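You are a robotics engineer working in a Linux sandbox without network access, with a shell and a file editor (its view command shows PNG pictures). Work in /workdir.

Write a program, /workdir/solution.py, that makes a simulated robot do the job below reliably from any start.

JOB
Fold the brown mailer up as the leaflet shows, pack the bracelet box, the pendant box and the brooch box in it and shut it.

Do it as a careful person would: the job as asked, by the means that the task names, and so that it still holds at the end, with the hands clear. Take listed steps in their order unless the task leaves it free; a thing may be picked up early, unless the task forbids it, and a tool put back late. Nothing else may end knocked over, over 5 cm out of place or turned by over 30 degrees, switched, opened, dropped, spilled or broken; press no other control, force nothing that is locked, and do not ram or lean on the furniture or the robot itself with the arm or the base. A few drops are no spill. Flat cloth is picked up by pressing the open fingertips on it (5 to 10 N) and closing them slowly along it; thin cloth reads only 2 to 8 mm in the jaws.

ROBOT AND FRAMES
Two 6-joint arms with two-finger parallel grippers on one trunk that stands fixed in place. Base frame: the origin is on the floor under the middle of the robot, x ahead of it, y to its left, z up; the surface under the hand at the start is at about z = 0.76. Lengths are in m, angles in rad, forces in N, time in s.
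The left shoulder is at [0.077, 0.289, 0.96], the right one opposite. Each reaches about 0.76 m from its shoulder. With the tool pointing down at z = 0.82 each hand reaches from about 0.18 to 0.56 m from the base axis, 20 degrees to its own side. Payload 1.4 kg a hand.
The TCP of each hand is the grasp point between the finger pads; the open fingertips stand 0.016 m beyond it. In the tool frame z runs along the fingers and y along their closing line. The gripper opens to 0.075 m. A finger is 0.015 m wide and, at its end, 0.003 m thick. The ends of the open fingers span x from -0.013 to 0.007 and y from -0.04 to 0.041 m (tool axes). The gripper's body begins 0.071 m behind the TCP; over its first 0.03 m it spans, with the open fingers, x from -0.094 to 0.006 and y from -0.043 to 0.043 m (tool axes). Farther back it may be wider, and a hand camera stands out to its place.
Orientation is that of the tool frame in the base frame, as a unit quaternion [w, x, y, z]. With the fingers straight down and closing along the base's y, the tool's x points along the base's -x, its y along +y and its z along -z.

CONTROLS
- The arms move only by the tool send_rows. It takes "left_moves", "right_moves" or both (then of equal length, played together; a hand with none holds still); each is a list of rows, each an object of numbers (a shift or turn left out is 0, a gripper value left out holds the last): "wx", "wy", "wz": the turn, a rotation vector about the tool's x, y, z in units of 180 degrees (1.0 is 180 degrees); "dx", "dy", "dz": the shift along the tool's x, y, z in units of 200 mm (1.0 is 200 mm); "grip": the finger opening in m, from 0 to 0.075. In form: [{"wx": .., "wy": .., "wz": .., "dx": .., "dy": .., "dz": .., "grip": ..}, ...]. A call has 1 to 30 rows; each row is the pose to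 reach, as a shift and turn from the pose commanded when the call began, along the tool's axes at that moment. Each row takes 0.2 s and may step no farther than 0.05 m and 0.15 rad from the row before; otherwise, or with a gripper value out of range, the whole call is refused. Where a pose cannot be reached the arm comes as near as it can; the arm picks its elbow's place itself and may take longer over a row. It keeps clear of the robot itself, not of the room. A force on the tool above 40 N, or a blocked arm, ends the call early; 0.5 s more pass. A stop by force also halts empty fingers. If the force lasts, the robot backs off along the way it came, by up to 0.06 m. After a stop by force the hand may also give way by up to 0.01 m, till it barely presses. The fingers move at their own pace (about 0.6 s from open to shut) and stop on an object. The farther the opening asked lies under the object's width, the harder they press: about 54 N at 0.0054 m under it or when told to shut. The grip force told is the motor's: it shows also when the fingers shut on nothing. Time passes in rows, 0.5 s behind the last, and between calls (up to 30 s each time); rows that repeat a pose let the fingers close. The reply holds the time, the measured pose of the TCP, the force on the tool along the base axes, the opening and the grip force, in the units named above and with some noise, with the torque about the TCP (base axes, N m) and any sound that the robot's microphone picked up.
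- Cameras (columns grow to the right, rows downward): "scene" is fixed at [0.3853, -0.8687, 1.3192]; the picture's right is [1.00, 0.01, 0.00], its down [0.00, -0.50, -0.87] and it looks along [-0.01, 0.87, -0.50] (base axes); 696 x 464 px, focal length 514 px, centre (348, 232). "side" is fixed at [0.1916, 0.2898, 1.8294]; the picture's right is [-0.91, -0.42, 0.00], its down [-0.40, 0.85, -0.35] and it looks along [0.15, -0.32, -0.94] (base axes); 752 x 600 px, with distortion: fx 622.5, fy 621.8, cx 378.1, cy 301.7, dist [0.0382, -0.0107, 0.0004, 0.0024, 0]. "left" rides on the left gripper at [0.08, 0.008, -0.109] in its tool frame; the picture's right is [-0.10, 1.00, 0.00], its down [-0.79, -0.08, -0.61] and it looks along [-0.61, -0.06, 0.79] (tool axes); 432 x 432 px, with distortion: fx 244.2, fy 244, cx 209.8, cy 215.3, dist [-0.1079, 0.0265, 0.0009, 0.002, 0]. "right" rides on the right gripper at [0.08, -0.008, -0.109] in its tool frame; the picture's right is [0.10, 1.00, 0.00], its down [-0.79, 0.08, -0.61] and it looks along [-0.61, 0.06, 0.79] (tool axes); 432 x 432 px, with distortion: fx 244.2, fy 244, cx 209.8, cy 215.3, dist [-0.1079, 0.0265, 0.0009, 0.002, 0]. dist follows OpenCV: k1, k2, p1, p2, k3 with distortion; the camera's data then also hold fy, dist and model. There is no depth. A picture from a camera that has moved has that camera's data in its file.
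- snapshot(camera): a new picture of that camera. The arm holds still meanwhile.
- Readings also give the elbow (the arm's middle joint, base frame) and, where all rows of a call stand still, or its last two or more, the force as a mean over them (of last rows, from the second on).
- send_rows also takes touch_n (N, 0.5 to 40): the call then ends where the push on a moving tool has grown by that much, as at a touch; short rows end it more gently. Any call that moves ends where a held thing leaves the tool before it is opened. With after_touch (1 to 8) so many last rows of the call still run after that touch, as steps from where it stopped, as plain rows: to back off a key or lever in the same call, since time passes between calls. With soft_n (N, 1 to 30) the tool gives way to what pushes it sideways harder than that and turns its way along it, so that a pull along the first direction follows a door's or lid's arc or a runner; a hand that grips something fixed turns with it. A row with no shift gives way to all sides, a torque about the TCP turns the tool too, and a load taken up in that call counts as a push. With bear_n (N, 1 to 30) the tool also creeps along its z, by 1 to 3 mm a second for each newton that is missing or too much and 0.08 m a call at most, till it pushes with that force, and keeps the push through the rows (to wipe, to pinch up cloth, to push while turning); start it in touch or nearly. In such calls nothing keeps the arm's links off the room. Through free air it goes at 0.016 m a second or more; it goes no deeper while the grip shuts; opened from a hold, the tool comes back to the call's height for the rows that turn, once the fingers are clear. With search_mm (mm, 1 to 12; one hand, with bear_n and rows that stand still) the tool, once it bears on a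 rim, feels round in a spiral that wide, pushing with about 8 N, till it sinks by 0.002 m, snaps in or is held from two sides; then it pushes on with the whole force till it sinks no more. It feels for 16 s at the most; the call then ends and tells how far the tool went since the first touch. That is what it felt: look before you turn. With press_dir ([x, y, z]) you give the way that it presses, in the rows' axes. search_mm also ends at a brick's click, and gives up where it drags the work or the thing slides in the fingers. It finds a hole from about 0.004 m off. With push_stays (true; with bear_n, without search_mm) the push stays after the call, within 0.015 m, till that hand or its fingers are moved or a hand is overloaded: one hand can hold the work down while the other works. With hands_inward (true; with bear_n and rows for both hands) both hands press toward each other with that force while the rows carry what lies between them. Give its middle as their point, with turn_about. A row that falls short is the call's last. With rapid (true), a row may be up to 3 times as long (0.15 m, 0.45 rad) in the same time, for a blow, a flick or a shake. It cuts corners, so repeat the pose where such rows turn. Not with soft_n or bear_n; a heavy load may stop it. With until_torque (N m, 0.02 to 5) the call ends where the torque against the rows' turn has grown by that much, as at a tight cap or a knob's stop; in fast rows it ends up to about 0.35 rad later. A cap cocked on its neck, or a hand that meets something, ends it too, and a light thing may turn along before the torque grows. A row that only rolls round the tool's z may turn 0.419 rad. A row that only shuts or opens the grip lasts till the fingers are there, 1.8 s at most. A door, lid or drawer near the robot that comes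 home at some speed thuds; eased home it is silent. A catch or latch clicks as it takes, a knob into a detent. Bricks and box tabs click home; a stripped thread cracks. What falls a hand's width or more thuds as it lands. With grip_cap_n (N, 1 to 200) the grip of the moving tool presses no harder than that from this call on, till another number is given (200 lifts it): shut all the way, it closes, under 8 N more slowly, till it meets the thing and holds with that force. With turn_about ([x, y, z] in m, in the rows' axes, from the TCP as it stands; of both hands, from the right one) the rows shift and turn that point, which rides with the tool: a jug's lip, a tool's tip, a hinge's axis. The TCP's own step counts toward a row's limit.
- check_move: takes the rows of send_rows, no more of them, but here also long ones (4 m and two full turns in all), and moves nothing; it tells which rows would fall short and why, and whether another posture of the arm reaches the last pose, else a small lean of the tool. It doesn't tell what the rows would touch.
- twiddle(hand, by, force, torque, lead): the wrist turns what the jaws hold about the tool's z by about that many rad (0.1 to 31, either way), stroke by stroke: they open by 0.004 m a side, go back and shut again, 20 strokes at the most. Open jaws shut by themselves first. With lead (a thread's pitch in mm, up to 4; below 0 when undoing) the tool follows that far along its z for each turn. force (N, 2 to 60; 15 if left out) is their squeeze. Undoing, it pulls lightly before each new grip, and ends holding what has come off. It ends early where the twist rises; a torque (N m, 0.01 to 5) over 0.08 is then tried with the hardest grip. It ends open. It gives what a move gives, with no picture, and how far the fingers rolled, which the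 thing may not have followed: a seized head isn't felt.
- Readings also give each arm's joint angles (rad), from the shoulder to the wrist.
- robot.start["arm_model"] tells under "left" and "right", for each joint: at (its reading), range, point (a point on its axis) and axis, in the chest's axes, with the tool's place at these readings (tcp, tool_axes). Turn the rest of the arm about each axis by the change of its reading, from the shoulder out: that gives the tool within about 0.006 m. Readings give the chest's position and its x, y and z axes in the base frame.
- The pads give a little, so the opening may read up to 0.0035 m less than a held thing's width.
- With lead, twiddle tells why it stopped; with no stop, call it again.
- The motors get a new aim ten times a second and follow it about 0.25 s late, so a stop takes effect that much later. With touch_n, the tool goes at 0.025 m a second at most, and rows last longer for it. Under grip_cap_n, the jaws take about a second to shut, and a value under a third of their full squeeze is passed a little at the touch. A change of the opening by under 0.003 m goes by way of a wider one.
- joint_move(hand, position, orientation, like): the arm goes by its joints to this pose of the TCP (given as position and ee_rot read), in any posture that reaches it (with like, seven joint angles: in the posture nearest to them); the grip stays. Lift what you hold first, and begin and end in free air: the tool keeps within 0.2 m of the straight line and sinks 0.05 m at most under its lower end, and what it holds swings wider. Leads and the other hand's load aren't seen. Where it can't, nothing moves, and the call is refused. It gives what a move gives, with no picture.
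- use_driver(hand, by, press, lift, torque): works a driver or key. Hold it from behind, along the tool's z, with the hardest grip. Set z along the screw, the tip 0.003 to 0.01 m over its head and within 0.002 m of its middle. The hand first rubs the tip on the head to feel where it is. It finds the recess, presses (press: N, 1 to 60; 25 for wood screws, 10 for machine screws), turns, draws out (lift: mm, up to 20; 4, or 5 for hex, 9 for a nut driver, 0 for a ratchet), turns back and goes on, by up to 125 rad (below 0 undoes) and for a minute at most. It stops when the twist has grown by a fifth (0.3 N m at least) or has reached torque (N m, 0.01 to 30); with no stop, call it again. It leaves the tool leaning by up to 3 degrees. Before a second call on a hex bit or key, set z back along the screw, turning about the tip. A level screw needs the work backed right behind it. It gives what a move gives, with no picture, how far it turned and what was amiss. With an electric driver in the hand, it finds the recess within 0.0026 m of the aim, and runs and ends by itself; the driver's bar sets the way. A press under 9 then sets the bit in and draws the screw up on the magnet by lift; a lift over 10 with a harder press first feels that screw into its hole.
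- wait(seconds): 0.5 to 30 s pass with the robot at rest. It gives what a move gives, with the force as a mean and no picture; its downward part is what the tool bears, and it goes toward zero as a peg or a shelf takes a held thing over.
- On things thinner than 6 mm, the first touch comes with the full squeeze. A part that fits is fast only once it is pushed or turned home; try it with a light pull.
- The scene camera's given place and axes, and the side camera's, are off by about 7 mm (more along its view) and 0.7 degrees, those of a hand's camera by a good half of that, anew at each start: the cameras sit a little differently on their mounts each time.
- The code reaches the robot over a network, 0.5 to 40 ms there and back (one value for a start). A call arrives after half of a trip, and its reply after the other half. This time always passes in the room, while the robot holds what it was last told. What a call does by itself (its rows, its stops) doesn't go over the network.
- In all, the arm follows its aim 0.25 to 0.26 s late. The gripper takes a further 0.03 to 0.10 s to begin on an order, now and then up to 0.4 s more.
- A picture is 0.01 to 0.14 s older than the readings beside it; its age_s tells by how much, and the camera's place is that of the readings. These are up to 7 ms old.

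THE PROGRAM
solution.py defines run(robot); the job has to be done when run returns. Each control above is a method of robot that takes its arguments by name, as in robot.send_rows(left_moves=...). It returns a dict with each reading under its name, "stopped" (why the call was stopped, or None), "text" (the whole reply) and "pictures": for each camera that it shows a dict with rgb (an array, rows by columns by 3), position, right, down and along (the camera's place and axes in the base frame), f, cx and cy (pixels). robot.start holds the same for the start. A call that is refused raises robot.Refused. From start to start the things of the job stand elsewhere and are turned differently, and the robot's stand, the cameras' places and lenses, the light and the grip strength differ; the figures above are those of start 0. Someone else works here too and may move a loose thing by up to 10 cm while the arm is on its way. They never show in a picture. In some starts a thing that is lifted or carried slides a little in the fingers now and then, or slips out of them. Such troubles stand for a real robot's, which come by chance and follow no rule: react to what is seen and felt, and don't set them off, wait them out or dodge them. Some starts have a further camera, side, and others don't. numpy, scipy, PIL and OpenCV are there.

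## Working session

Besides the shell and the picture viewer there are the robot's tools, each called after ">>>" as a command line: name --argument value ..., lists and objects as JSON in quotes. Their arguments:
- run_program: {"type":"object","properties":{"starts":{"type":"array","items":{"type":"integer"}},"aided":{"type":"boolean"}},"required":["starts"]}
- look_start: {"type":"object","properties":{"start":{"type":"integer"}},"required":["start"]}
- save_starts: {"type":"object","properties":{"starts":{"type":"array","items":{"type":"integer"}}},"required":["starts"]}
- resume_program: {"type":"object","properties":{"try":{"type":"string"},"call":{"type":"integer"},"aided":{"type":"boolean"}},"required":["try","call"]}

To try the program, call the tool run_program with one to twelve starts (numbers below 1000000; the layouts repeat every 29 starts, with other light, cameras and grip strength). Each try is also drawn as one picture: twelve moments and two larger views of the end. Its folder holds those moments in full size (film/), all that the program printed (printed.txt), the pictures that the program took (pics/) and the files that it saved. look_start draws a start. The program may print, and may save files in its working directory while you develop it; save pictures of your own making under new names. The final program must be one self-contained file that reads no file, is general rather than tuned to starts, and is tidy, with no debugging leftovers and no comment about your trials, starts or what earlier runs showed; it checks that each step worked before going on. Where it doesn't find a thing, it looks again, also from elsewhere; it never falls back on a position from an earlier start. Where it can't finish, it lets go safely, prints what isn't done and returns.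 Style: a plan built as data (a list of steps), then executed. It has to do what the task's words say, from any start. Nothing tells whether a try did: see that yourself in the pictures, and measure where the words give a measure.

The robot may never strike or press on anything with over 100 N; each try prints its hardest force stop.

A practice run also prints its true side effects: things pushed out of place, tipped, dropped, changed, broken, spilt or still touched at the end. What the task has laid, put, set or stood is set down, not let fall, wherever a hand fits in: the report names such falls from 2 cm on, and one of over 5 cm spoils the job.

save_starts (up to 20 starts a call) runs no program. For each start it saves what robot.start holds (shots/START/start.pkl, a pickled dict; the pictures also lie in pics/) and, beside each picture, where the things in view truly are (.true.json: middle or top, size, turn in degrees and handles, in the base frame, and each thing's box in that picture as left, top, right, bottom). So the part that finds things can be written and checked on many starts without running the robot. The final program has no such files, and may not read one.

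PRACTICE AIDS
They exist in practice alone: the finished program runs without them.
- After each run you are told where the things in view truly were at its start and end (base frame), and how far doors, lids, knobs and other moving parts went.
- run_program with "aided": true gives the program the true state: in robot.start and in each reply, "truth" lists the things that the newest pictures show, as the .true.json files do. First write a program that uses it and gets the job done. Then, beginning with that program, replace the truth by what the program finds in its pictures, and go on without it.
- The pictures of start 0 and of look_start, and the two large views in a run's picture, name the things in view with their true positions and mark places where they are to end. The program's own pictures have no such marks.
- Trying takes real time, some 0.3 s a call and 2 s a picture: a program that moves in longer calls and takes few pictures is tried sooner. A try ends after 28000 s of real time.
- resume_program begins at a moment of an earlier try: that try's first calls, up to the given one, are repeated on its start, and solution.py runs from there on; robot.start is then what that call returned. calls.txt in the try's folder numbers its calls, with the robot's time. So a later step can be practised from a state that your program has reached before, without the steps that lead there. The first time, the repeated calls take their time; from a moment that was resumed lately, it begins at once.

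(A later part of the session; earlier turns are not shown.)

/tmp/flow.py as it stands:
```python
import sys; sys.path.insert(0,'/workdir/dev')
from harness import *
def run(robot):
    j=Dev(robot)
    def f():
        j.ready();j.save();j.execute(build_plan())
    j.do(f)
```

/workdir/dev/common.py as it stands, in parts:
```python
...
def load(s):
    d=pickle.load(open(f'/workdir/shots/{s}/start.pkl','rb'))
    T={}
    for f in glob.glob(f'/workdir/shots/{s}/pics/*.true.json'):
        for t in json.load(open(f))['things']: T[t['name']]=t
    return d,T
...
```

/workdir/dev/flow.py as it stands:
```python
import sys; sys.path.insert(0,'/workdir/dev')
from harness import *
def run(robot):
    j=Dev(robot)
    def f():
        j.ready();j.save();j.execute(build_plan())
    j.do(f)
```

>>> run_program --starts '[311,312,313,315]'

```text
start 311: the program ran to its end; ended at 1069 s after 556 calls; force stops 0; side effects: none; picture: runs/079_start311/film.png
truly, at the start (base frame, m): brown mailer middle [0.308, 0.11, 0.761], turned -97.0 degrees; bracelet box middle [0.254, -0.276, 0.769], turned 13.0 degrees; brown mailer inside top [0.312, 0.11, 0.763], turned -97.0 degrees; pendant box middle [0.405, -0.211, 0.769], turned 36.0 degrees; brooch box middle [0.535, -0.281, 0.769], turned -47.0 degrees; brown mailer front wall middle [0.207, 0.122, 0.761], turned to 0.0 degrees (shut 90.0, open 0.0); brown mailer right outer wall middle [0.292, -0.033, 0.761], turned to 0.0 degrees (shut 90.0, open 0.0); brown mailer right front ear middle [0.193, -0.013, 0.761], turned to -0.0 degrees (shut 90.0, open 0.0); brown mailer right inner wall middle [0.283, -0.11, 0.761], turned to 0.0 degrees (shut 90.0, open 0.0); brown mailer right wall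 top middle [0.287, -0.072, 0.761], turned to 0.0 degrees (shut 90.0, open 0.0); brown mailer back wall middle [0.41, 0.098, 0.761], turned to -0.0 degrees (shut 90.0, open 0.0); brown mailer right back ear middle [0.393, -0.036, 0.761], turned to 0.0 degrees (shut 90.0, open 0.0); brown mailer left outer wall middle [0.325, 0.253, 0.761], turned to 0.0 degrees (shut 90.0, open 0.0); brown mailer left front ear middle [0.223, 0.256, 0.761], turned to -0.0 degrees (shut 90.0, open 0.0); brown mailer left back ear middle [0.424, 0.233, 0.761], turned to 0.0 degrees (shut 90.0, open 0.0); brown mailer lid middle [0.509, 0.087, 0.761], turned to 0.0 degrees (shut 90.0, open 0.0)
truly, at the end (base frame, m): brown mailer middle [0.424, 0.135, 0.761], turned -89.0 degrees; bracelet box middle [0.466, 0.136, 0.772], turned 92.0 degrees; brown mailer inside top [0.428, 0.135, 0.763], turned -89.0 degrees; pendant box middle [0.4, 0.164, 0.772], turned 91.0 degrees; brooch box middle [0.402, 0.09, 0.772], turned 4.0 degrees; brown mailer left wall top middle [0.422, 0.24, 0.833], turned to 86.2 degrees (shut 90.0, open 0.0); brown mailer right wall top middle [0.425, 0.03, 0.832], turned to 93.7 degrees (shut 90.0, open 0.0); brown mailer left front ear middle [0.384, 0.239, 0.797], turned to 89.6 degrees (shut 90.0, open 0.0); brown mailer left lid wing middle [0.423, 0.229, 0.804], turned to 96.2 degrees (shut 90.0, open 0.0); brown mailer left outer wall middle [0.422, 0.243, 0.797], turned to 89.6 degrees (shut 90.0, open 0.0); brown mailer left inner wall middle [0.422, 0.236, 0.798], turned to 93.2 degrees (shut 90.0, open 0.0); brown mailer right front ear middle [0.387, 0.029, 0.797], turned to 89.6 degrees (shut 90.0, open 0.0); brown mailer right lid wing middle [0.426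, 0.041, 0.804], turned to 96.7 degrees (shut 90.0, open 0.0); brown mailer right outer wall middle [0.425, 0.026, 0.797], turned to 89.6 degrees (shut 90.0, open 0.0); brown mailer right inner wall middle [0.425, 0.034, 0.797], turned to 85.7 degrees (shut 90.0, open 0.0); brown mailer left back ear middle [0.458, 0.241, 0.795], turned to 89.6 degrees (shut 90.0, open 0.0)
truly, parts that move: brown mailer front wall turns from 90 (shut) to 0 (open) degrees: 0 at the start, 0 to 156.3 on the way, 87.3 at the end; brown mailer right outer wall turns from 90 (shut) to 0 (open) degrees: 0 at the start, -0.1 to 90.4 on the way, 89.6 at the end; brown mailer right front ear turns from 90 (shut) to 0 (open) degrees: -0 at the start, -62.3 to 153.5 on the way, 89.6 at the end; brown mailer right inner wall turns from 90 (shut) to 0 (open) degrees: 0 at the start, -1.5 to 99.6 on the way, 85.7 at the end; brown mailer right wall top turns from 90 (shut) to 0 (open) degrees: 0 at the start, 0 to 100 on the way, 93.7 at the end; brown mailer back wall turns from 90 (shut) to 0 (open) degrees: -0 at the start, -0 to 159.8 on the way, 91.1 at the end; brown mailer right back ear turns from 90 (shut) to 0 (open) degrees: 0 at the start, -73.2 to 157.9 on the way, 89.6 at the end; brown mailer left outer wall turns from 90 (shut) to 0 (open) degrees: 0 at the start, -0.1 to 90.3 on the way, 89.6 at the end
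Trouble while trying to move the boxes out of the way: the fingers have missed the pendant box.
Trouble while trying to move the boxes out of the way: the pendant box is no longer where it was.
The mailer is folded, packed and shut.

start 312: the program ran to its end; ended at 1064 s after 538 calls; force stops 0; side effects: none; picture: runs/079_start312/film.png
truly, at the start (base frame, m): brown mailer middle [0.315, 0.166, 0.761], turned -71.0 degrees; bracelet box middle [0.309, -0.252, 0.769], turned -154.0 degrees; brown mailer inside top [0.319, 0.167, 0.763], turned -71.0 degrees; pendant box middle [0.566, -0.039, 0.769], turned -122.0 degrees; brooch box middle [0.56, -0.224, 0.769], turned -144.0 degrees; brown mailer front wall middle [0.219, 0.133, 0.761], turned to 0.0 degrees (shut 90.0, open 0.0); brown mailer back wall middle [0.411, 0.2, 0.761], turned to -0.0 degrees (shut 90.0, open 0.0); brown mailer right outer wall middle [0.362, 0.03, 0.761], turned to 0.0 degrees (shut 90.0, open 0.0); brown mailer right front ear middle [0.264, 0.006, 0.761], turned to -0.0 degrees (shut 90.0, open 0.0); brown mailer left outer wall middle [0.267, 0.302, 0.761], turned to 0.0 degrees (shut 90.0, open 0.0); brown mailer left front ear middle [0.175, 0.261, 0.761], turned to -0.0 degrees (shut 90.0, open 0.0); brown mailer right wall top middle [0.375, -0.007, 0.761], turned to 0.0 degrees (shut 90.0, open 0.0); brown mailer right inner wall middle [0.387, -0.043, 0.761], turned to 0.0 degrees (shut 90.0, open 0.0); brown mailer right back ear middle [0.454, 0.072, 0.761], turned to 0.0 degrees (shut 90.0, open 0.0); brown mailer left back ear middle [0.366, 0.327, 0.761], turned to 0.0 degrees (shut 90.0, open 0.0); brown mailer left wall top middle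 [0.255, 0.339, 0.761], turned to 0.0 degrees (shut 90.0, open 0.0)
truly, at the end (base frame, m): brown mailer middle [0.416, 0.13, 0.761], turned -86.0 degrees; bracelet box middle [0.453, 0.127, 0.772], turned -84.0 degrees; brown mailer inside top [0.42, 0.13, 0.763], turned -86.0 degrees; pendant box middle [0.391, 0.155, 0.772], turned -86.0 degrees; brooch box middle [0.398, 0.081, 0.772], turned 5.0 degrees; brown mailer left wall top middle [0.409, 0.235, 0.832], turned to 92.3 degrees (shut 90.0, open 0.0); brown mailer right wall top middle [0.423, 0.025, 0.832], turned to 91.5 degrees (shut 90.0, open 0.0); brown mailer right front ear middle [0.383, 0.023, 0.798], turned to 89.6 degrees (shut 90.0, open 0.0); brown mailer left front ear middle [0.37, 0.233, 0.798], turned to 89.6 degrees (shut 90.0, open 0.0); brown mailer left lid wing middle [0.41, 0.224, 0.804], turned to 95.6 degrees (shut 90.0, open 0.0); brown mailer left outer wall middle [0.409, 0.238, 0.797], turned to 89.6 degrees (shut 90.0, open 0.0); brown mailer right lid wing middle [0.422, 0.035, 0.803], turned to 94.5 degrees (shut 90.0, open 0.0); brown mailer left inner wall middle [0.41, 0.231, 0.797], turned to 87.1 degrees (shut 90.0, open 0.0); brown mailer right outer wall middle [0.423, 0.022, 0.797], turned to 89.6 degrees (shut 90.0, open 0.0); brown mailer right inner wall middle [0.422, 0.029, 0.797], turned to 87.9 degrees (shut 90.0, open 0.0); brown mailer left back ear middle [0.445, 0.237, 0.795], turned to 89.6 degrees (shut 90.0, open 0.0)
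truly, parts that move: brown mailer front wall turns from 90 (shut) to 0 (open) degrees: 0 at the start, 0 to 157.1 on the way, 85.1 at the end; brown mailer back wall turns from 90 (shut) to 0 (open) degrees: -0 at the start, -0 to 160.7 on the way, 91.1 at the end; brown mailer right outer wall turns from 90 (shut) to 0 (open) degrees: 0 at the start, -0.1 to 90.3 on the way, 89.6 at the end; brown mailer right front ear turns from 90 (shut) to 0 (open) degrees: -0 at the start, -64.9 to 155.6 on the way, 89.6 at the end; brown mailer left outer wall turns from 90 (shut) to 0 (open) degrees: 0 at the start, -0.1 to 90.4 on the way, 89.6 at the end; brown mailer left front ear turns from 90 (shut) to 0 (open) degrees: -0 at the start, -59.4 to 157.3 on the way, 89.6 at the end; brown mailer right wall top turns from 90 (shut) to 0 (open) degrees: 0 at the start, 0 to 99.5 on the way, 91.5 at the end; brown mailer right inner wall turns from 90 (shut) to 0 (open) degrees: 0 at the start, -1.5 to 109.7 on the way, 87.9 at the end
Trouble while trying to pack the pendant box: an arm was stopped: stopped in row 5 (right hand): the force on the tool changed by as much as was asked; the commanded pose now lies on the row's line, as far along as the tool got.
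The mailer is folded, packed and shut.

start 313: the program ran to its end; ended at 1049 s after 535 calls; force stops 0; side effects: none; picture: runs/079_start313/film.png
truly, at the start (base frame, m): brown mailer middle [0.417, 0.034, 0.761], turned -96.0 degrees; bracelet box middle [0.24, -0.223, 0.769], turned -83.0 degrees; brown mailer inside top [0.421, 0.034, 0.763], turned -96.0 degrees; pendant box middle [0.395, -0.303, 0.769], turned -104.0 degrees; brooch box middle [0.504, -0.256, 0.769], turned -110.0 degrees; brown mailer front wall middle [0.316, 0.044, 0.761], turned to 0.0 degrees (shut 90.0, open 0.0); brown mailer right inner wall middle [0.396, -0.186, 0.761], turned to 0.0 degrees (shut 90.0, open 0.0); brown mailer right front ear middle [0.304, -0.091, 0.761], turned to -0.0 degrees (shut 90.0, open 0.0); brown mailer right wall top middle [0.4, -0.148, 0.761], turned to 0.0 degrees (shut 90.0, open 0.0); brown mailer left front ear middle [0.33, 0.178, 0.761], turned to -0.0 degrees (shut 90.0, open 0.0); brown mailer right outer wall middle [0.403, -0.109, 0.761], turned to 0.0 degrees (shut 90.0, open 0.0); brown mailer left outer wall middle [0.431, 0.177, 0.761], turned to 0.0 degrees (shut 90.0, open 0.0); brown mailer right back ear middle [0.504, -0.11, 0.761], turned to 0.0 degrees (shut 90.0, open 0.0); brown mailer back wall middle [0.519, 0.024, 0.761], turned to -0.0 degrees (shut 90.0, open 0.0); glue gun trigger middle [0.501, -0.494, 0.813], turned to -0.0 degrees (shut 0.0, open 20.0); brown mailer left wall top middle [0.435, 0.216, 0.761], turned to 0.0 degrees (shut 90.0, open 0.0)
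truly, at the end (base frame, m): brown mailer middle [0.427, 0.126, 0.761], turned -88.0 degrees; bracelet box middle [0.47, 0.129, 0.772], turned -88.0 degrees; brown mailer inside top [0.431, 0.126, 0.763], turned -88.0 degrees; pendant box middle [0.402, 0.158, 0.772], turned -87.0 degrees; brooch box middle [0.405, 0.079, 0.772], turned 1.0 degrees; brown mailer left wall top middle [0.423, 0.231, 0.832], turned to 90.7 degrees (shut 90.0, open 0.0); brown mailer right wall top middle [0.431, 0.021, 0.832], turned to 92.2 degrees (shut 90.0, open 0.0); brown mailer left front ear middle [0.385, 0.229, 0.797], turned to 89.6 degrees (shut 90.0, open 0.0); brown mailer left lid wing middle [0.424, 0.22, 0.804], turned to 96.2 degrees (shut 90.0, open 0.0); brown mailer left outer wall middle [0.423, 0.234, 0.797], turned to 89.6 degrees (shut 90.0, open 0.0); brown mailer left inner wall middle [0.423, 0.227, 0.797], turned to 88.7 degrees (shut 90.0, open 0.0); brown mailer right front ear middle [0.393, 0.019, 0.797], turned to 89.6 degrees (shut 90.0, open 0.0); brown mailer right lid wing middle [0.431, 0.032, 0.804], turned to 96.3 degrees (shut 90.0, open 0.0); brown mailer right outer wall middle [0.432, 0.017, 0.797], turned to 89.6 degrees (shut 90.0, open 0.0); brown mailer right inner wall middle [0.431, 0.024, 0.797], turned to 87.2 degrees (shut 90.0, open 0.0); brown mailer left back ear middle [0.459, 0.232, 0.795], turned to 89.6 degrees (shut 90.0, open 0.0)
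truly, parts that move: brown mailer front wall turns from 90 (shut) to 0 (open) degrees: 0 at the start, 0 to 157 on the way, 87 at the end; brown mailer right inner wall turns from 90 (shut) to 0 (open) degrees: 0 at the start, -1.5 to 110.1 on the way, 87.2 at the end; brown mailer right front ear turns from 90 (shut) to 0 (open) degrees: -0 at the start, -64.4 to 156.3 on the way, 89.6 at the end; brown mailer right wall top turns from 90 (shut) to 0 (open) degrees: 0 at the start, 0 to 99.8 on the way, 92.2 at the end; brown mailer left front ear turns from 90 (shut) to 0 (open) degrees: -0 at the start, -58.9 to 156.2 on the way, 89.6 at the end; brown mailer right outer wall turns from 90 (shut) to 0 (open) degrees: 0 at the start, -0.1 to 90.3 on the way, 89.6 at the end; brown mailer left outer wall turns from 90 (shut) to 0 (open) degrees: 0 at the start, -0.1 to 90.4 on the way, 89.6 at the end; brown mailer right back ear turns from 90 (shut) to 0 (open) degrees: 0 at the start, -75.9 to 153.8 on the way, 89.6 at the end
The mailer is folded, packed and shut.

start 315: the program ran to its end; ended at 1077 s after 547 calls; force stops 0; side effects: none; picture: runs/079_start315/film.png
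truly, at the start (base frame, m): brown mailer middle [0.344, 0.162, 0.761], turned -94.0 degrees; bracelet box middle [0.343, -0.247, 0.769], turned 120.0 degrees; brown mailer inside top [0.348, 0.162, 0.763], turned -94.0 degrees; pendant box middle [0.469, -0.247, 0.769], turned 3.0 degrees; brooch box middle [0.485, -0.064, 0.769], turned 46.0 degrees; brown mailer right inner wall middle [0.33, -0.059, 0.761], turned to 0.0 degrees (shut 90.0, open 0.0); brown mailer right wall top middle [0.332, -0.021, 0.761], turned to 0.0 degrees (shut 90.0, open 0.0); brown mailer right front ear middle [0.235, 0.034, 0.761], turned to -0.0 degrees (shut 90.0, open 0.0); brown mailer front wall middle [0.242, 0.168, 0.761], turned to 0.0 degrees (shut 90.0, open 0.0); brown mailer right outer wall middle [0.335, 0.018, 0.761], turned to 0.0 degrees (shut 90.0, open 0.0); brown mailer right back ear middle [0.436, 0.021, 0.761], turned to 0.0 degrees (shut 90.0, open 0.0); brown mailer back wall middle [0.446, 0.156, 0.761], turned to -0.0 degrees (shut 90.0, open 0.0); brown mailer left front ear middle [0.252, 0.303, 0.761], turned to -0.0 degrees (shut 90.0, open 0.0); brown mailer left outer wall middle [0.353, 0.306, 0.761], turned to 0.0 degrees (shut 90.0, open 0.0); brown mailer right lid wing middle [0.539, 0.026, 0.761], turned to 0.0 degrees (shut 90.0, open 0.0); brown mailer left wall top middle [0.355, 0.344, 0.761], turned to 0.0 degrees (shut 90.0, open 0.0)
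truly, at the end (base frame, m): brown mailer middle [0.44, 0.133, 0.761], turned -89.0 degrees; bracelet box middle [0.484, 0.128, 0.772], turned -89.0 degrees; brown mailer inside top [0.444, 0.134, 0.763], turned -89.0 degrees; pendant box middle [0.414, 0.16, 0.772], turned 92.0 degrees; brooch box middle [0.415, 0.074, 0.772], turned -87.0 degrees; brown mailer left wall top middle [0.439, 0.239, 0.833], turned to 89.1 degrees (shut 90.0, open 0.0); brown mailer right wall top middle [0.442, 0.028, 0.833], turned to 84.1 degrees (shut 90.0, open 0.0); brown mailer left front ear middle [0.4, 0.238, 0.798], turned to 89.6 degrees (shut 90.0, open 0.0); brown mailer left lid wing middle [0.439, 0.228, 0.804], turned to 95.6 degrees (shut 90.0, open 0.0); brown mailer left outer wall middle [0.439, 0.242, 0.797], turned to 89.6 degrees (shut 90.0, open 0.0); brown mailer right front ear middle [0.403, 0.028, 0.798], turned to 89.6 degrees (shut 90.0, open 0.0); brown mailer left inner wall middle [0.439, 0.235, 0.798], turned to 90.3 degrees (shut 90.0, open 0.0); brown mailer right lid wing middle [0.442, 0.039, 0.804], turned to 96.1 degrees (shut 90.0, open 0.0); brown mailer right outer wall middle [0.442, 0.025, 0.797], turned to 89.6 degrees (shut 90.0, open 0.0); brown mailer right inner wall middle [0.442, 0.032, 0.798], turned to 95.3 degrees (shut 90.0, open 0.0); brown mailer left back ear middle [0.475, 0.239, 0.795], turned to 89.6 degrees (shut 90.0, open 0.0)
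truly, parts that move: brown mailer right inner wall turns from 90 (shut) to 0 (open) degrees: 0 at the start, -0.8 to 110.1 on the way, 95.3 at the end; brown mailer right wall top turns from 90 (shut) to 0 (open) degrees: 0 at the start, 0 to 99.7 on the way, 84.1 at the end; brown mailer right front ear turns from 90 (shut) to 0 (open) degrees: -0 at the start, -61.4 to 153.7 on the way, 89.6 at the end; brown mailer front wall turns from 90 (shut) to 0 (open) degrees: 0 at the start, 0 to 156.1 on the way, 86.3 at the end; brown mailer right outer wall turns from 90 (shut) to 0 (open) degrees: 0 at the start, -0.1 to 90.3 on the way, 89.6 at the end; brown mailer right back ear turns from 90 (shut) to 0 (open) degrees: 0 at the start, -76 to 155.3 on the way, 89.6 at the end; brown mailer back wall turns from 90 (shut) to 0 (open) degrees: -0 at the start, -0 to 160.7 on the way, 91.1 at the end; brown mailer left front ear turns from 90 (shut) to 0 (open) degrees: -0 at the start, -56.8 to 153.4 on the way, 89.6 at the end
Trouble while trying to pack the brooch box: the brooch box is no longer where it was.
Trouble while trying to pack the brooch box: the brooch box is no longer where it was.
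The mailer is folded, packed and shut.
```

View /workdir/runs/079_start311/film.png

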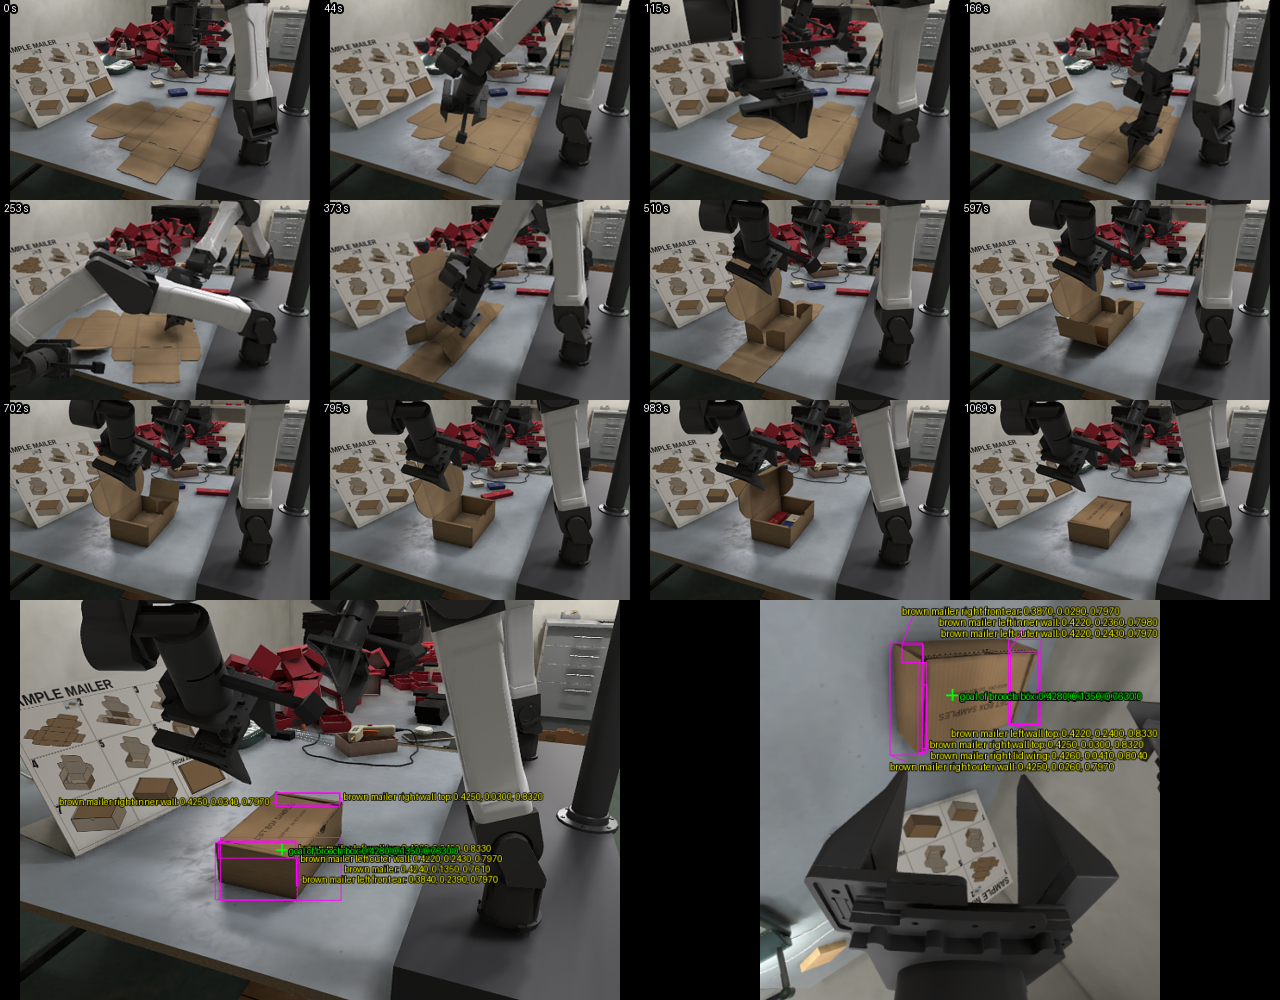

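```bash
cd /workdir; mkdir -p keep; cp solution.py keep/sol_079.py; cp -r src keep/src_079; ls runs/079_start311 runs/079_start311/film; ls runs/079_start311/pics | tail -8
```

```text
runs/079_start311:
calls.txt
film
film.png
pics
printed.txt
solution.py

runs/079_start311/film:
00_0s.png
01_44s.png
02_115s.png
03_166s.png
04_253s.png
05_373s.png
06_510s.png
07_597s.png
08_702s.png
09_795s.png
10_983s.png
11_1069s.png
585_scene.json
585_scene.png
600_left.json
600_left.png
601_right.json
601_right.png
602_scene.json
602_scene.png
```

```bash
cd /workdir; cat > dev/ends.py <<'E'
import sys,glob,json,cv2,numpy as np
rows=[]
for d in sorted(sum((glob.glob(f'/workdir/runs/{a}_*') for a in sys.argv[1:]),[])):
    f=sorted(glob.glob(d+'/film/*.png'))[-1];im=cv2.imread(f);h,w=im.shape[:2]
    t=[cv2.resize(im[int(.27*h):int(.92*h),int(.17*w):int(.17*w)+int(.65*h*1.2)],(264,220),interpolation=cv2.INTER_AREA)]
    f=sorted(glob.glob(d+'/pics/*_left.png'),key=lambda p:int(p.split('/')[-1].split('_')[0]))[-1]
    t.append(cv2.resize(cv2.imread(f)[20:220,110:310],(220,220),interpolation=cv2.INTER_CUBIC))
    t=np.hstack(t);cv2.putText(t,d.split('start')[-1],(4,18),0,.6,(0,255,255),2);rows.append(t)
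n=3 if len(rows)>4 else 2
while len(rows)%n: rows.append(0*rows[0])
cv2.imwrite('/workdir/tmp/a.png',np.vstack([np.hstack(rows[i:i+n]) for i in range(0,len(rows),n)]))
E
python3 dev/ends.py 079; tail -5 runs/079_start311/calls.txt | cut -c1-200; grep -c click runs/079_*/calls.txt
```

```text
552 1065.2 s send_rows
553 1068.9 s send_rows
554 1068.9 s snapshot
555 1069.0 s snapshot
556 1069.0 s snapshot
runs/079_start311/calls.txt:0
runs/079_start312/calls.txt:0
runs/079_start313/calls.txt:0
runs/079_start315/calls.txt:0
```

View /workdir/tmp/a.png

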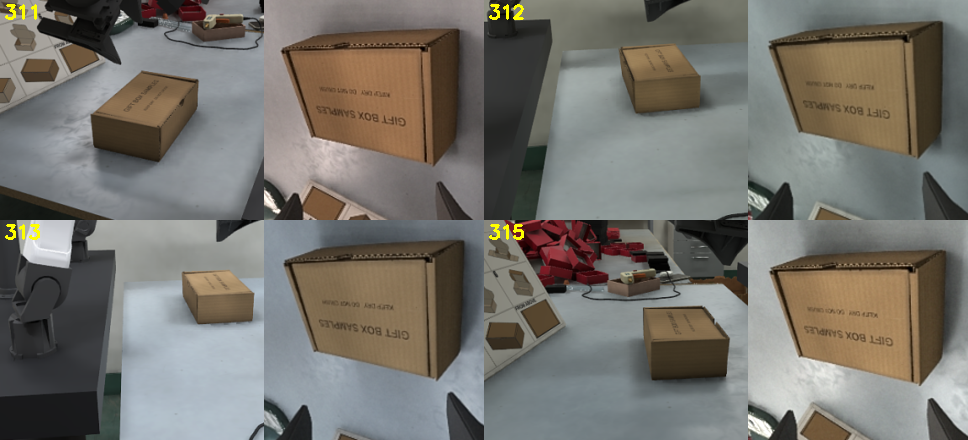

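```bash
cd /workdir; ls shots/15/pics shots/44/pics; python3 - <<'E'
import cv2,glob,json,numpy as np
ims=[cv2.imread(f) for f in sorted(glob.glob('/workdir/shots/15/pics/*.png'))]
cv2.imwrite('/workdir/tmp/a.png',np.hstack([cv2.resize(i,(int(i.shape[1]*400/i.shape[0]),400)) for i in ims]))
import sys;sys.path.insert(0,'dev');import common
for n in (15,44):
  D,T=common.load(n)
  for k,t in T.items():
    if 'mailer' not in t['name'] or k=='floor': print(n,k,t.get('centre'),t.get('size'),t.get('yaw'))
P=np.load('dev/poses.npy')*[1000,1000,57.296];print(P.round().astype(int).tolist())
E
cp dev/flow.py solution.py; python3 dev/try.py 15 | cut -c1-150 | head -50
```

```text
shots/15/pics:
000_left.json
000_left.png
000_left.true.json
000_right.json
000_right.png
000_right.true.json
000_scene.json
000_scene.png
000_scene.true.json
000_side.json
000_side.png
000_side.true.json

shots/44/pics:
000_left.json
000_left.png
000_left.true.json
000_right.json
000_right.png
000_right.true.json
000_scene.json
000_scene.png
000_scene.true.json
000_side.json
000_side.png
000_side.true.json
15 bracelet box [0.42, 0.087, 0.769] [0.15, 0.042, 0.019] -58.0
15 pendant box [0.633, 0.147, 0.769] [0.08, 0.054, 0.019] -82.0
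15 brooch box [0.61, 0.493, 0.769] [0.054, 0.054, 0.019] -153.0
44 bracelet box [0.42, 0.087, 0.769] [0.15, 0.042, 0.019] -58.0
44 pendant box [0.633, 0.147, 0.769] [0.08, 0.054, 0.019] -82.0
44 brooch box [0.61, 0.493, 0.769] [0.054, 0.054, 0.019] -153.0
[[397, 96, -3], [326, 99, 15], [461, 121, 29], [369, 126, 0], [279, 186, -1], [383, 129, -8], [375, 72, 17], [423, 34, -19], [359, 172, 6], [294, 190, 4], [388, 163, 25], [388, 130, -3], [434, 144, -1], [358, 175, 8], [409, 100, -17], [347, 391, 74], [403, 167, 3], [423, 232, -12], [397, 134, -19], [436, 80, -21], [343, 186, -21], [308, 110, -7], [315, 166, 19], [417, 34, -6], [396, 149, 20], [344, 162, -4], [362, 115, -2], [421, 142, -4], [403, 72, 6]]
== 0 t0 [347 391 74]
## move the boxes out of the way
  plan 0.08 0.39 r r48 l32 t-132 @[-271 -155    3]
  plan 0.00 0.00 l r0 l38 t105 @[-42 163 239]
  plan 0.00 2.52 r r45 l58 t-150 @[-157 -138  161]
== 13 t26 [347 391 74]
## move the boxes out of the way
Trouble while trying to move the boxes out of the way: there is no room for the hands.
  plan 0.00 0.06 l r0 l38 t105 @[-42 163 239]
  plan 0.00 2.62 r r45 l58 t-150 @[-157 -138  161]
== 15 t28 [347 391 74]
## move the boxes out of the way
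Trouble while trying to move the boxes out of the way: there is no room for the hands.
  plan 0.00 0.12 l r0 l38 t105 @[-42 163 239]
  plan 0.00 2.97 r r45 l58 t-150 @[-157 -138  161]
== 17 t30 [347 391 74]
## move the boxes out of the way
Trouble while trying to move the boxes out of the way: there is no room for the hands.
  plan 0.00 0.15 l r-30 l38 t105 @[-35 175 232]
  plan 0.14 2.59 r r30 l58 t-150 @[-162 -132  160]
== 19 t34 [347 391 74]
## move the boxes out of the way
Trouble while trying to move the boxes out of the way: there is no room for the hands.
  plan 0.00 0.21 l r15 l38 t105 @[-43 156 244]
  plan 0.00 2.66 r r45 l58 t-150 @[-157 -138  161]
== 21 t37 [347 391 74]
## move the boxes out of the way
Trouble while trying to move the boxes out of the way: there is no room for the hands.
  plan 0.00 0.03 l r0 l38 t105 @[-42 163 239]
  plan 0.00 2.93 r r60 l58 t-150 @[-152 -143  165]
== 23 t40 [347 391 74]
## move the boxes out of the way
Trouble while trying to move the boxes out of the way: there is no room for the hands.
  plan 0.00 0.31 l r-15 l38 t120 @[-73 154 232]
  plan 0.14 2.63 r r30 l58 t-150 @[-162 -132  160]
== 25 t44 [347 391 74]
## move the boxes out of the way
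Trouble while trying to move the boxes out of the way: there is no room for the hands.
  plan 0.00 0.55 l r45 l28 t105 @[-29 111 275]
  plan 0.14 2.91 r r30 l58 t-150 @[-162 -132  160]
== 27 t48 [347 391 74]
## move the boxes out of the way
Trouble while trying to move the boxes out of the way: there is no room for the hands.
  plan 0.00 0.39 l r-30 l28 t105 @[-27 144 258]
  plan 0.14 3.00 r r30 l58 t-150 @[-162 -132  160]
== 29 t52 [347 391 74]
## move the boxes out of the way
Trouble while trying to move the boxes out of the way: there is no room for the hands.
  plan 0.00 0.60 l r-30 l28 t105 @[-27 144 258]
  plan 0.00 3.24 r r60 l58 t-150 @[-152 -143  165]
```

View /workdir/tmp/a.png

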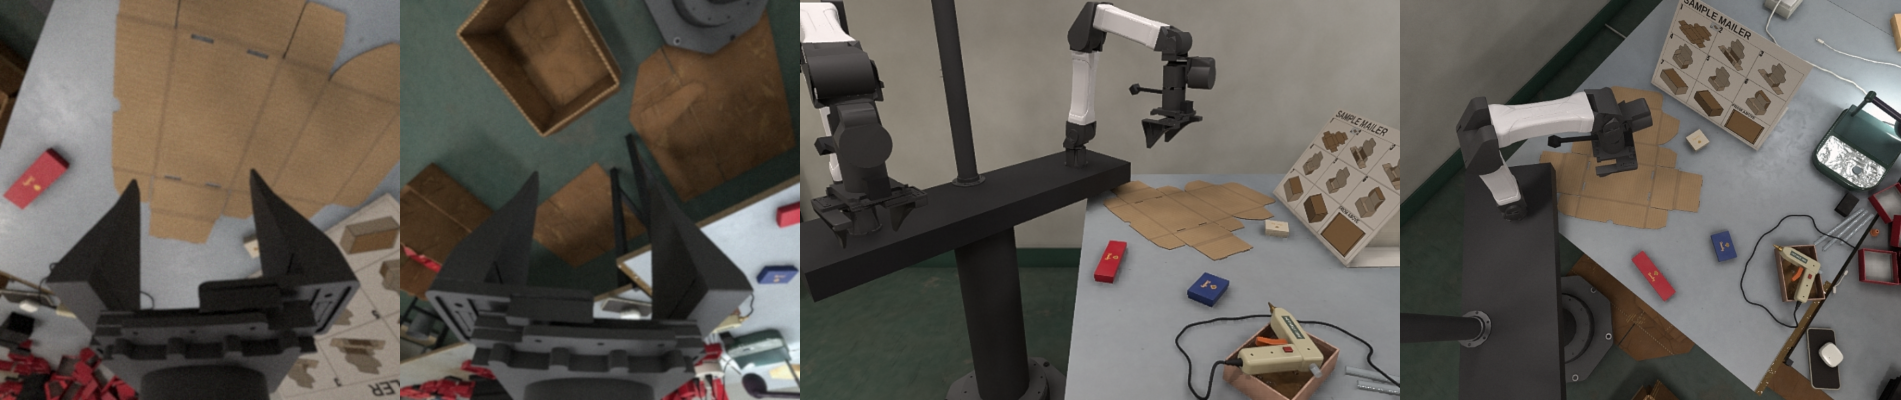

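>>> run_program --starts '[290,295,297,299,300,301,302,306,308,310,314,316]' --aided true

```text
start 290: the program ran to its end; ended at 1216 s after 629 calls; force stops 0; side effects: none; picture: runs/080_start290/film.png
truly, at the start (base frame, m): brown mailer middle [0.397, 0.096, 0.761], turned -93.0 degrees; bracelet box middle [0.285, -0.262, 0.769], turned -148.0 degrees; brown mailer inside top [0.401, 0.095, 0.763], turned -93.0 degrees; pendant box middle [0.448, -0.231, 0.769], turned 4.0 degrees; brooch box middle [0.523, -0.143, 0.769], turned -72.0 degrees; brown mailer front wall middle [0.295, 0.1, 0.761], turned to 0.0 degrees (shut 90.0, open 0.0); brown mailer left front ear middle [0.303, 0.235, 0.761], turned to -0.0 degrees (shut 90.0, open 0.0); brown mailer right front ear middle [0.29, -0.034, 0.761], turned to -0.0 degrees (shut 90.0, open 0.0); brown mailer right inner wall middle [0.386, -0.125, 0.761], turned to 0.0 degrees (shut 90.0, open 0.0); brown mailer left outer wall middle [0.404, 0.239, 0.761], turned to 0.0 degrees (shut 90.0, open 0.0); brown mailer right wall top middle [0.388, -0.087, 0.761], turned to 0.0 degrees (shut 90.0, open 0.0); brown mailer right outer wall middle [0.39, -0.048, 0.761], turned to 0.0 degrees (shut 90.0, open 0.0); brown mailer back wall middle [0.499, 0.091, 0.761], turned to -0.0 degrees (shut 90.0, open 0.0); brown mailer left wall top middle [0.406, 0.278, 0.761], turned to 0.0 degrees (shut 90.0, open 0.0); brown mailer left back ear middle [0.504, 0.226, 0.761], turned to 0.0 degrees (shut 90.0, open 0.0); brown mailer left inner wall middle [0.408, 0.316, 0.761], turned to 0.0 degrees (shut 90.0, open 0.0)
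truly, at the end (base frame, m): brown mailer middle [0.427, 0.131, 0.761], turned -88.0 degrees; bracelet box middle [0.471, 0.132, 0.772], turned -88.0 degrees; brown mailer inside top [0.431, 0.131, 0.763], turned -88.0 degrees; pendant box middle [0.403, 0.156, 0.772], turned 93.0 degrees; brooch box middle [0.404, 0.075, 0.772], turned -176.0 degrees; brown mailer left wall top middle [0.423, 0.236, 0.833], turned to 89.0 degrees (shut 90.0, open 0.0); brown mailer right wall top middle [0.432, 0.026, 0.832], turned to 91.8 degrees (shut 90.0, open 0.0); brown mailer left front ear middle [0.385, 0.234, 0.797], turned to 89.6 degrees (shut 90.0, open 0.0); brown mailer left lid wing middle [0.423, 0.225, 0.804], turned to 96.3 degrees (shut 90.0, open 0.0); brown mailer right front ear middle [0.394, 0.024, 0.797], turned to 89.6 degrees (shut 90.0, open 0.0); brown mailer left outer wall middle [0.422, 0.239, 0.797], turned to 89.6 degrees (shut 90.0, open 0.0); brown mailer right lid wing middle [0.432, 0.037, 0.803], turned to 95.7 degrees (shut 90.0, open 0.0); brown mailer left inner wall middle [0.423, 0.232, 0.798], turned to 90.4 degrees (shut 90.0, open 0.0); brown mailer right outer wall middle [0.432, 0.022, 0.797], turned to 89.6 degrees (shut 90.0, open 0.0); brown mailer right inner wall middle [0.432, 0.03, 0.797], turned to 87.6 degrees (shut 90.0, open 0.0); brown mailer left back ear middle [0.458, 0.237, 0.795], turned to 89.6 degrees (shut 90.0, open 0.0)
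truly, parts that move: brown mailer front wall turns from 90 (shut) to 0 (open) degrees: 0 at the start, 0 to 157.1 on the way, 87.7 at the end; brown mailer left front ear turns from 90 (shut) to 0 (open) degrees: -0 at the start, -59.3 to 156.8 on the way, 89.6 at the end; brown mailer right front ear turns from 90 (shut) to 0 (open) degrees: -0 at the start, -64.9 to 155.6 on the way, 89.6 at the end; brown mailer right inner wall turns from 90 (shut) to 0 (open) degrees: 0 at the start, -1.5 to 103.7 on the way, 87.6 at the end; brown mailer left outer wall turns from 90 (shut) to 0 (open) degrees: 0 at the start, -0.1 to 90.3 on the way, 89.6 at the end; brown mailer right wall top turns from 90 (shut) to 0 (open) degrees: 0 at the start, 0 to 99.6 on the way, 91.8 at the end; brown mailer right outer wall turns from 90 (shut) to 0 (open) degrees: 0 at the start, -0.1 to 90.3 on the way, 89.6 at the end; brown mailer back wall turns from 90 (shut) to 0 (open) degrees: -0 at the start, -0 to 159.2 on the way, 91.1 at the end

start 295: the program ran to its end; ended at 526 s after 283 calls; force stops 0; side effects: none; picture: runs/080_start295/film.png
truly, at the start (base frame, m): brown mailer middle [0.383, 0.129, 0.761], turned -98.0 degrees; bracelet box middle [0.332, -0.202, 0.769], turned 156.0 degrees; brown mailer inside top [0.387, 0.128, 0.763], turned -98.0 degrees; pendant box middle [0.534, -0.173, 0.769], turned -10.0 degrees; brooch box middle [0.64, -0.115, 0.769], turned -15.0 degrees; brown mailer front wall middle [0.282, 0.143, 0.761], turned to 0.0 degrees (shut 90.0, open 0.0); brown mailer right inner wall middle [0.352, -0.09, 0.761], turned to 0.0 degrees (shut 90.0, open 0.0); brown mailer right wall top middle [0.357,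 -0.052, 0.761], turned to 0.0 degrees (shut 90.0, open 0.0); brown mailer right front ear middle [0.264, 0.009, 0.761], turned to -0.0 degrees (shut 90.0, open 0.0); brown mailer right outer wall middle [0.363, -0.014, 0.761], turned to 0.0 degrees (shut 90.0, open 0.0); brown mailer left front ear middle [0.302, 0.277, 0.761], turned to -0.0 degrees (shut 90.0, open 0.0); brown mailer left outer wall middle [0.403, 0.272, 0.761], turned to 0.0 degrees (shut 90.0, open 0.0); brown mailer back wall middle [0.484, 0.115, 0.761], turned to -0.0 degrees (shut 90.0, open 0.0); brown mailer left wall top middle [0.408, 0.31, 0.761], turned to 0.0 degrees (shut 90.0, open 0.0); brown mailer right back ear middle [0.464, -0.019, 0.761], turned to 0.0 degrees (shut 90.0, open 0.0); brown mailer left back ear middle [0.501, 0.249, 0.761], turned to 0.0 degrees (shut 90.0, open 0.0)
truly, at the end (base frame, m): brown mailer middle [0.366, 0.139, 0.761], turned -64.0 degrees; bracelet box middle [0.332, -0.202, 0.769], turned 156.0 degrees; brown mailer inside top [0.37, 0.14, 0.763], turned -64.0 degrees; pendant box middle [0.534, -0.173, 0.769], turned -10.0 degrees; brooch box middle [0.64, -0.115, 0.769], turned -15.0 degrees; brown mailer right front ear middle [0.336, -0.027, 0.762], turned to 0.2 degrees (shut 90.0, open 0.0); brown mailer left lid wing middle [0.45, 0.318, 0.861], turned to 7.4 degrees (shut 90.0, open 0.0); brown mailer left wall top middle [0.284, 0.302, 0.762], turned to 0.5 degrees (shut 90.0, open 0.0); brown mailer left outer wall middle [0.302, 0.267, 0.762], turned to 0.0 degrees (shut 90.0, open 0.0); brown mailer right outer wall middle [0.43, 0.01, 0.762], turned to 0.4 degrees (shut 90.0, open 0.0); brown mailer right wall top middle [0.448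, -0.025, 0.762], turned to 0.6 degrees (shut 90.0, open 0.0); brown mailer left inner wall middle [0.267, 0.336, 0.762], turned to -0.1 degrees (shut 90.0, open 0.0); brown mailer left front ear middle [0.216, 0.214, 0.762], turned to 0.0 degrees (shut 90.0, open 0.0); brown mailer right inner wall middle [0.465, -0.059, 0.763], turned to -0.1 degrees (shut 90.0, open 0.0); brown mailer left back ear middle [0.39, 0.302, 0.781], turned to 0.1 degrees (shut 90.0, open 0.0); brown mailer right lid wing middle [0.563, 0.098, 0.859], turned to 0.1 degrees (shut 90.0, open 0.0)
truly, parts that move: brown mailer front wall turns from 90 (shut) to 0 (open) degrees: 0 at the start, 0 to 3 on the way, 1.2 at the end; brown mailer right inner wall turns from 90 (shut) to 0 (open) degrees: 0 at the start, -0.1 to 0 on the way, -0.1 at the end; brown mailer right wall top turns from 90 (shut) to 0 (open) degrees: 0 at the start, 0 to 0.7 on the way, 0.6 at the end; brown mailer right front ear turns from 90 (shut) to 0 (open) degrees: -0 at the start, -0 to 0.3 on the way, 0.2 at the end; brown mailer right outer wall turns from 90 (shut) to 0 (open) degrees: 0 at the start, -0.1 to 0.4 on the way, 0.4 at the end; brown mailer left front ear turns from 90 (shut) to 0 (open) degrees: -0 at the start, -0 to 0.1 on the way, 0 at the end; brown mailer left outer wall turns from 90 (shut) to 0 (open) degrees: 0 at the start, -0.1 to 0.2 on the way, 0 at the end; brown mailer back wall turns from 90 (shut) to 0 (open) degrees: -0 at the start, -0 to 78.6 on the way, 35 at the end

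start 297: the program ran to its end; ended at 1098 s after 558 calls; force stops 0; side effects: none; picture: runs/080_start297/film.png
truly, at the start (base frame, m): brown mailer middle [0.423, 0.034, 0.761], turned -109.0 degrees; bracelet box middle [0.39, -0.381, 0.769], turned -99.0 degrees; brown mailer inside top [0.427, 0.033, 0.763], turned -109.0 degrees; pendant box middle [0.591, -0.266, 0.769], turned 63.0 degrees; brooch box middle [0.476, -0.246, 0.769], turned 68.0 degrees; brown mailer front wall middle [0.327, 0.067, 0.761], turned to 0.0 degrees (shut 90.0, open 0.0); brown mailer right front ear middle [0.285, -0.062, 0.761], turned to -0.0 degrees (shut 90.0, open 0.0); brown mailer right inner wall middle [0.353, -0.175, 0.761], turned to 0.0 degrees (shut 90.0, open 0.0); brown mailer right outer wall middle [0.378, -0.102, 0.761], turned to 0.0 degrees (shut 90.0, open 0.0); brown mailer right wall top middle [0.365, -0.139, 0.761], turned to 0.0 degrees (shut 90.0, open 0.0); brown mailer left front ear middle [0.371, 0.194, 0.761], turned to -0.0 degrees (shut 90.0, open 0.0); brown mailer right back ear middle [0.476, -0.126, 0.761], turned to 0.0 degrees (shut 90.0, open 0.0); brown mailer left outer wall middle [0.469, 0.171, 0.761], turned to 0.0 degrees (shut 90.0, open 0.0); brown mailer back wall middle [0.52, 0.002, 0.761], turned to -0.0 degrees (shut 90.0, open 0.0); brown mailer left wall top middle [0.481, 0.208, 0.761], turned to 0.0 degrees (shut 90.0, open 0.0); brown mailer left back ear middle [0.562, 0.13, 0.761], turned to 0.0 degrees (shut 90.0, open 0.0)
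truly, at the end (base frame, m): brown mailer middle [0.416, 0.137, 0.761], turned -86.0 degrees; bracelet box middle [0.456, 0.139, 0.772], turned 96.0 degrees; brown mailer inside top [0.42, 0.137, 0.763], turned -86.0 degrees; pendant box middle [0.392, 0.166, 0.772], turned 94.0 degrees; brooch box middle [0.401, 0.088, 0.772], turned -174.0 degrees; brown mailer left wall top middle [0.408, 0.242, 0.833], turned to 88.6 degrees (shut 90.0, open 0.0); brown mailer right wall top middle [0.423, 0.032, 0.832], turned to 92.6 degrees (shut 90.0, open 0.0); brown mailer left front ear middle [0.37, 0.239, 0.797], turned to 89.6 degrees (shut 90.0, open 0.0); brown mailer left lid wing middle [0.409, 0.231, 0.804], turned to 95.6 degrees (shut 90.0, open 0.0); brown mailer left outer wall middle [0.408, 0.245, 0.797], turned to 89.6 degrees (shut 90.0, open 0.0); brown mailer left inner wall middle [0.409, 0.238, 0.798], turned to 90.8 degrees (shut 90.0, open 0.0); brown mailer right front ear middle [0.385, 0.029, 0.797], turned to 89.6 degrees (shut 90.0, open 0.0); brown mailer right lid wing middle [0.423, 0.043, 0.804], turned to 96.3 degrees (shut 90.0, open 0.0); brown mailer right outer wall middle [0.424, 0.029, 0.797], turned to 89.6 degrees (shut 90.0, open 0.0); brown mailer right inner wall middle [0.423, 0.036, 0.797], turned to 86.8 degrees (shut 90.0, open 0.0); brown mailer left back ear middle [0.444, 0.244, 0.795], turned to 89.6 degrees (shut 90.0, open 0.0)
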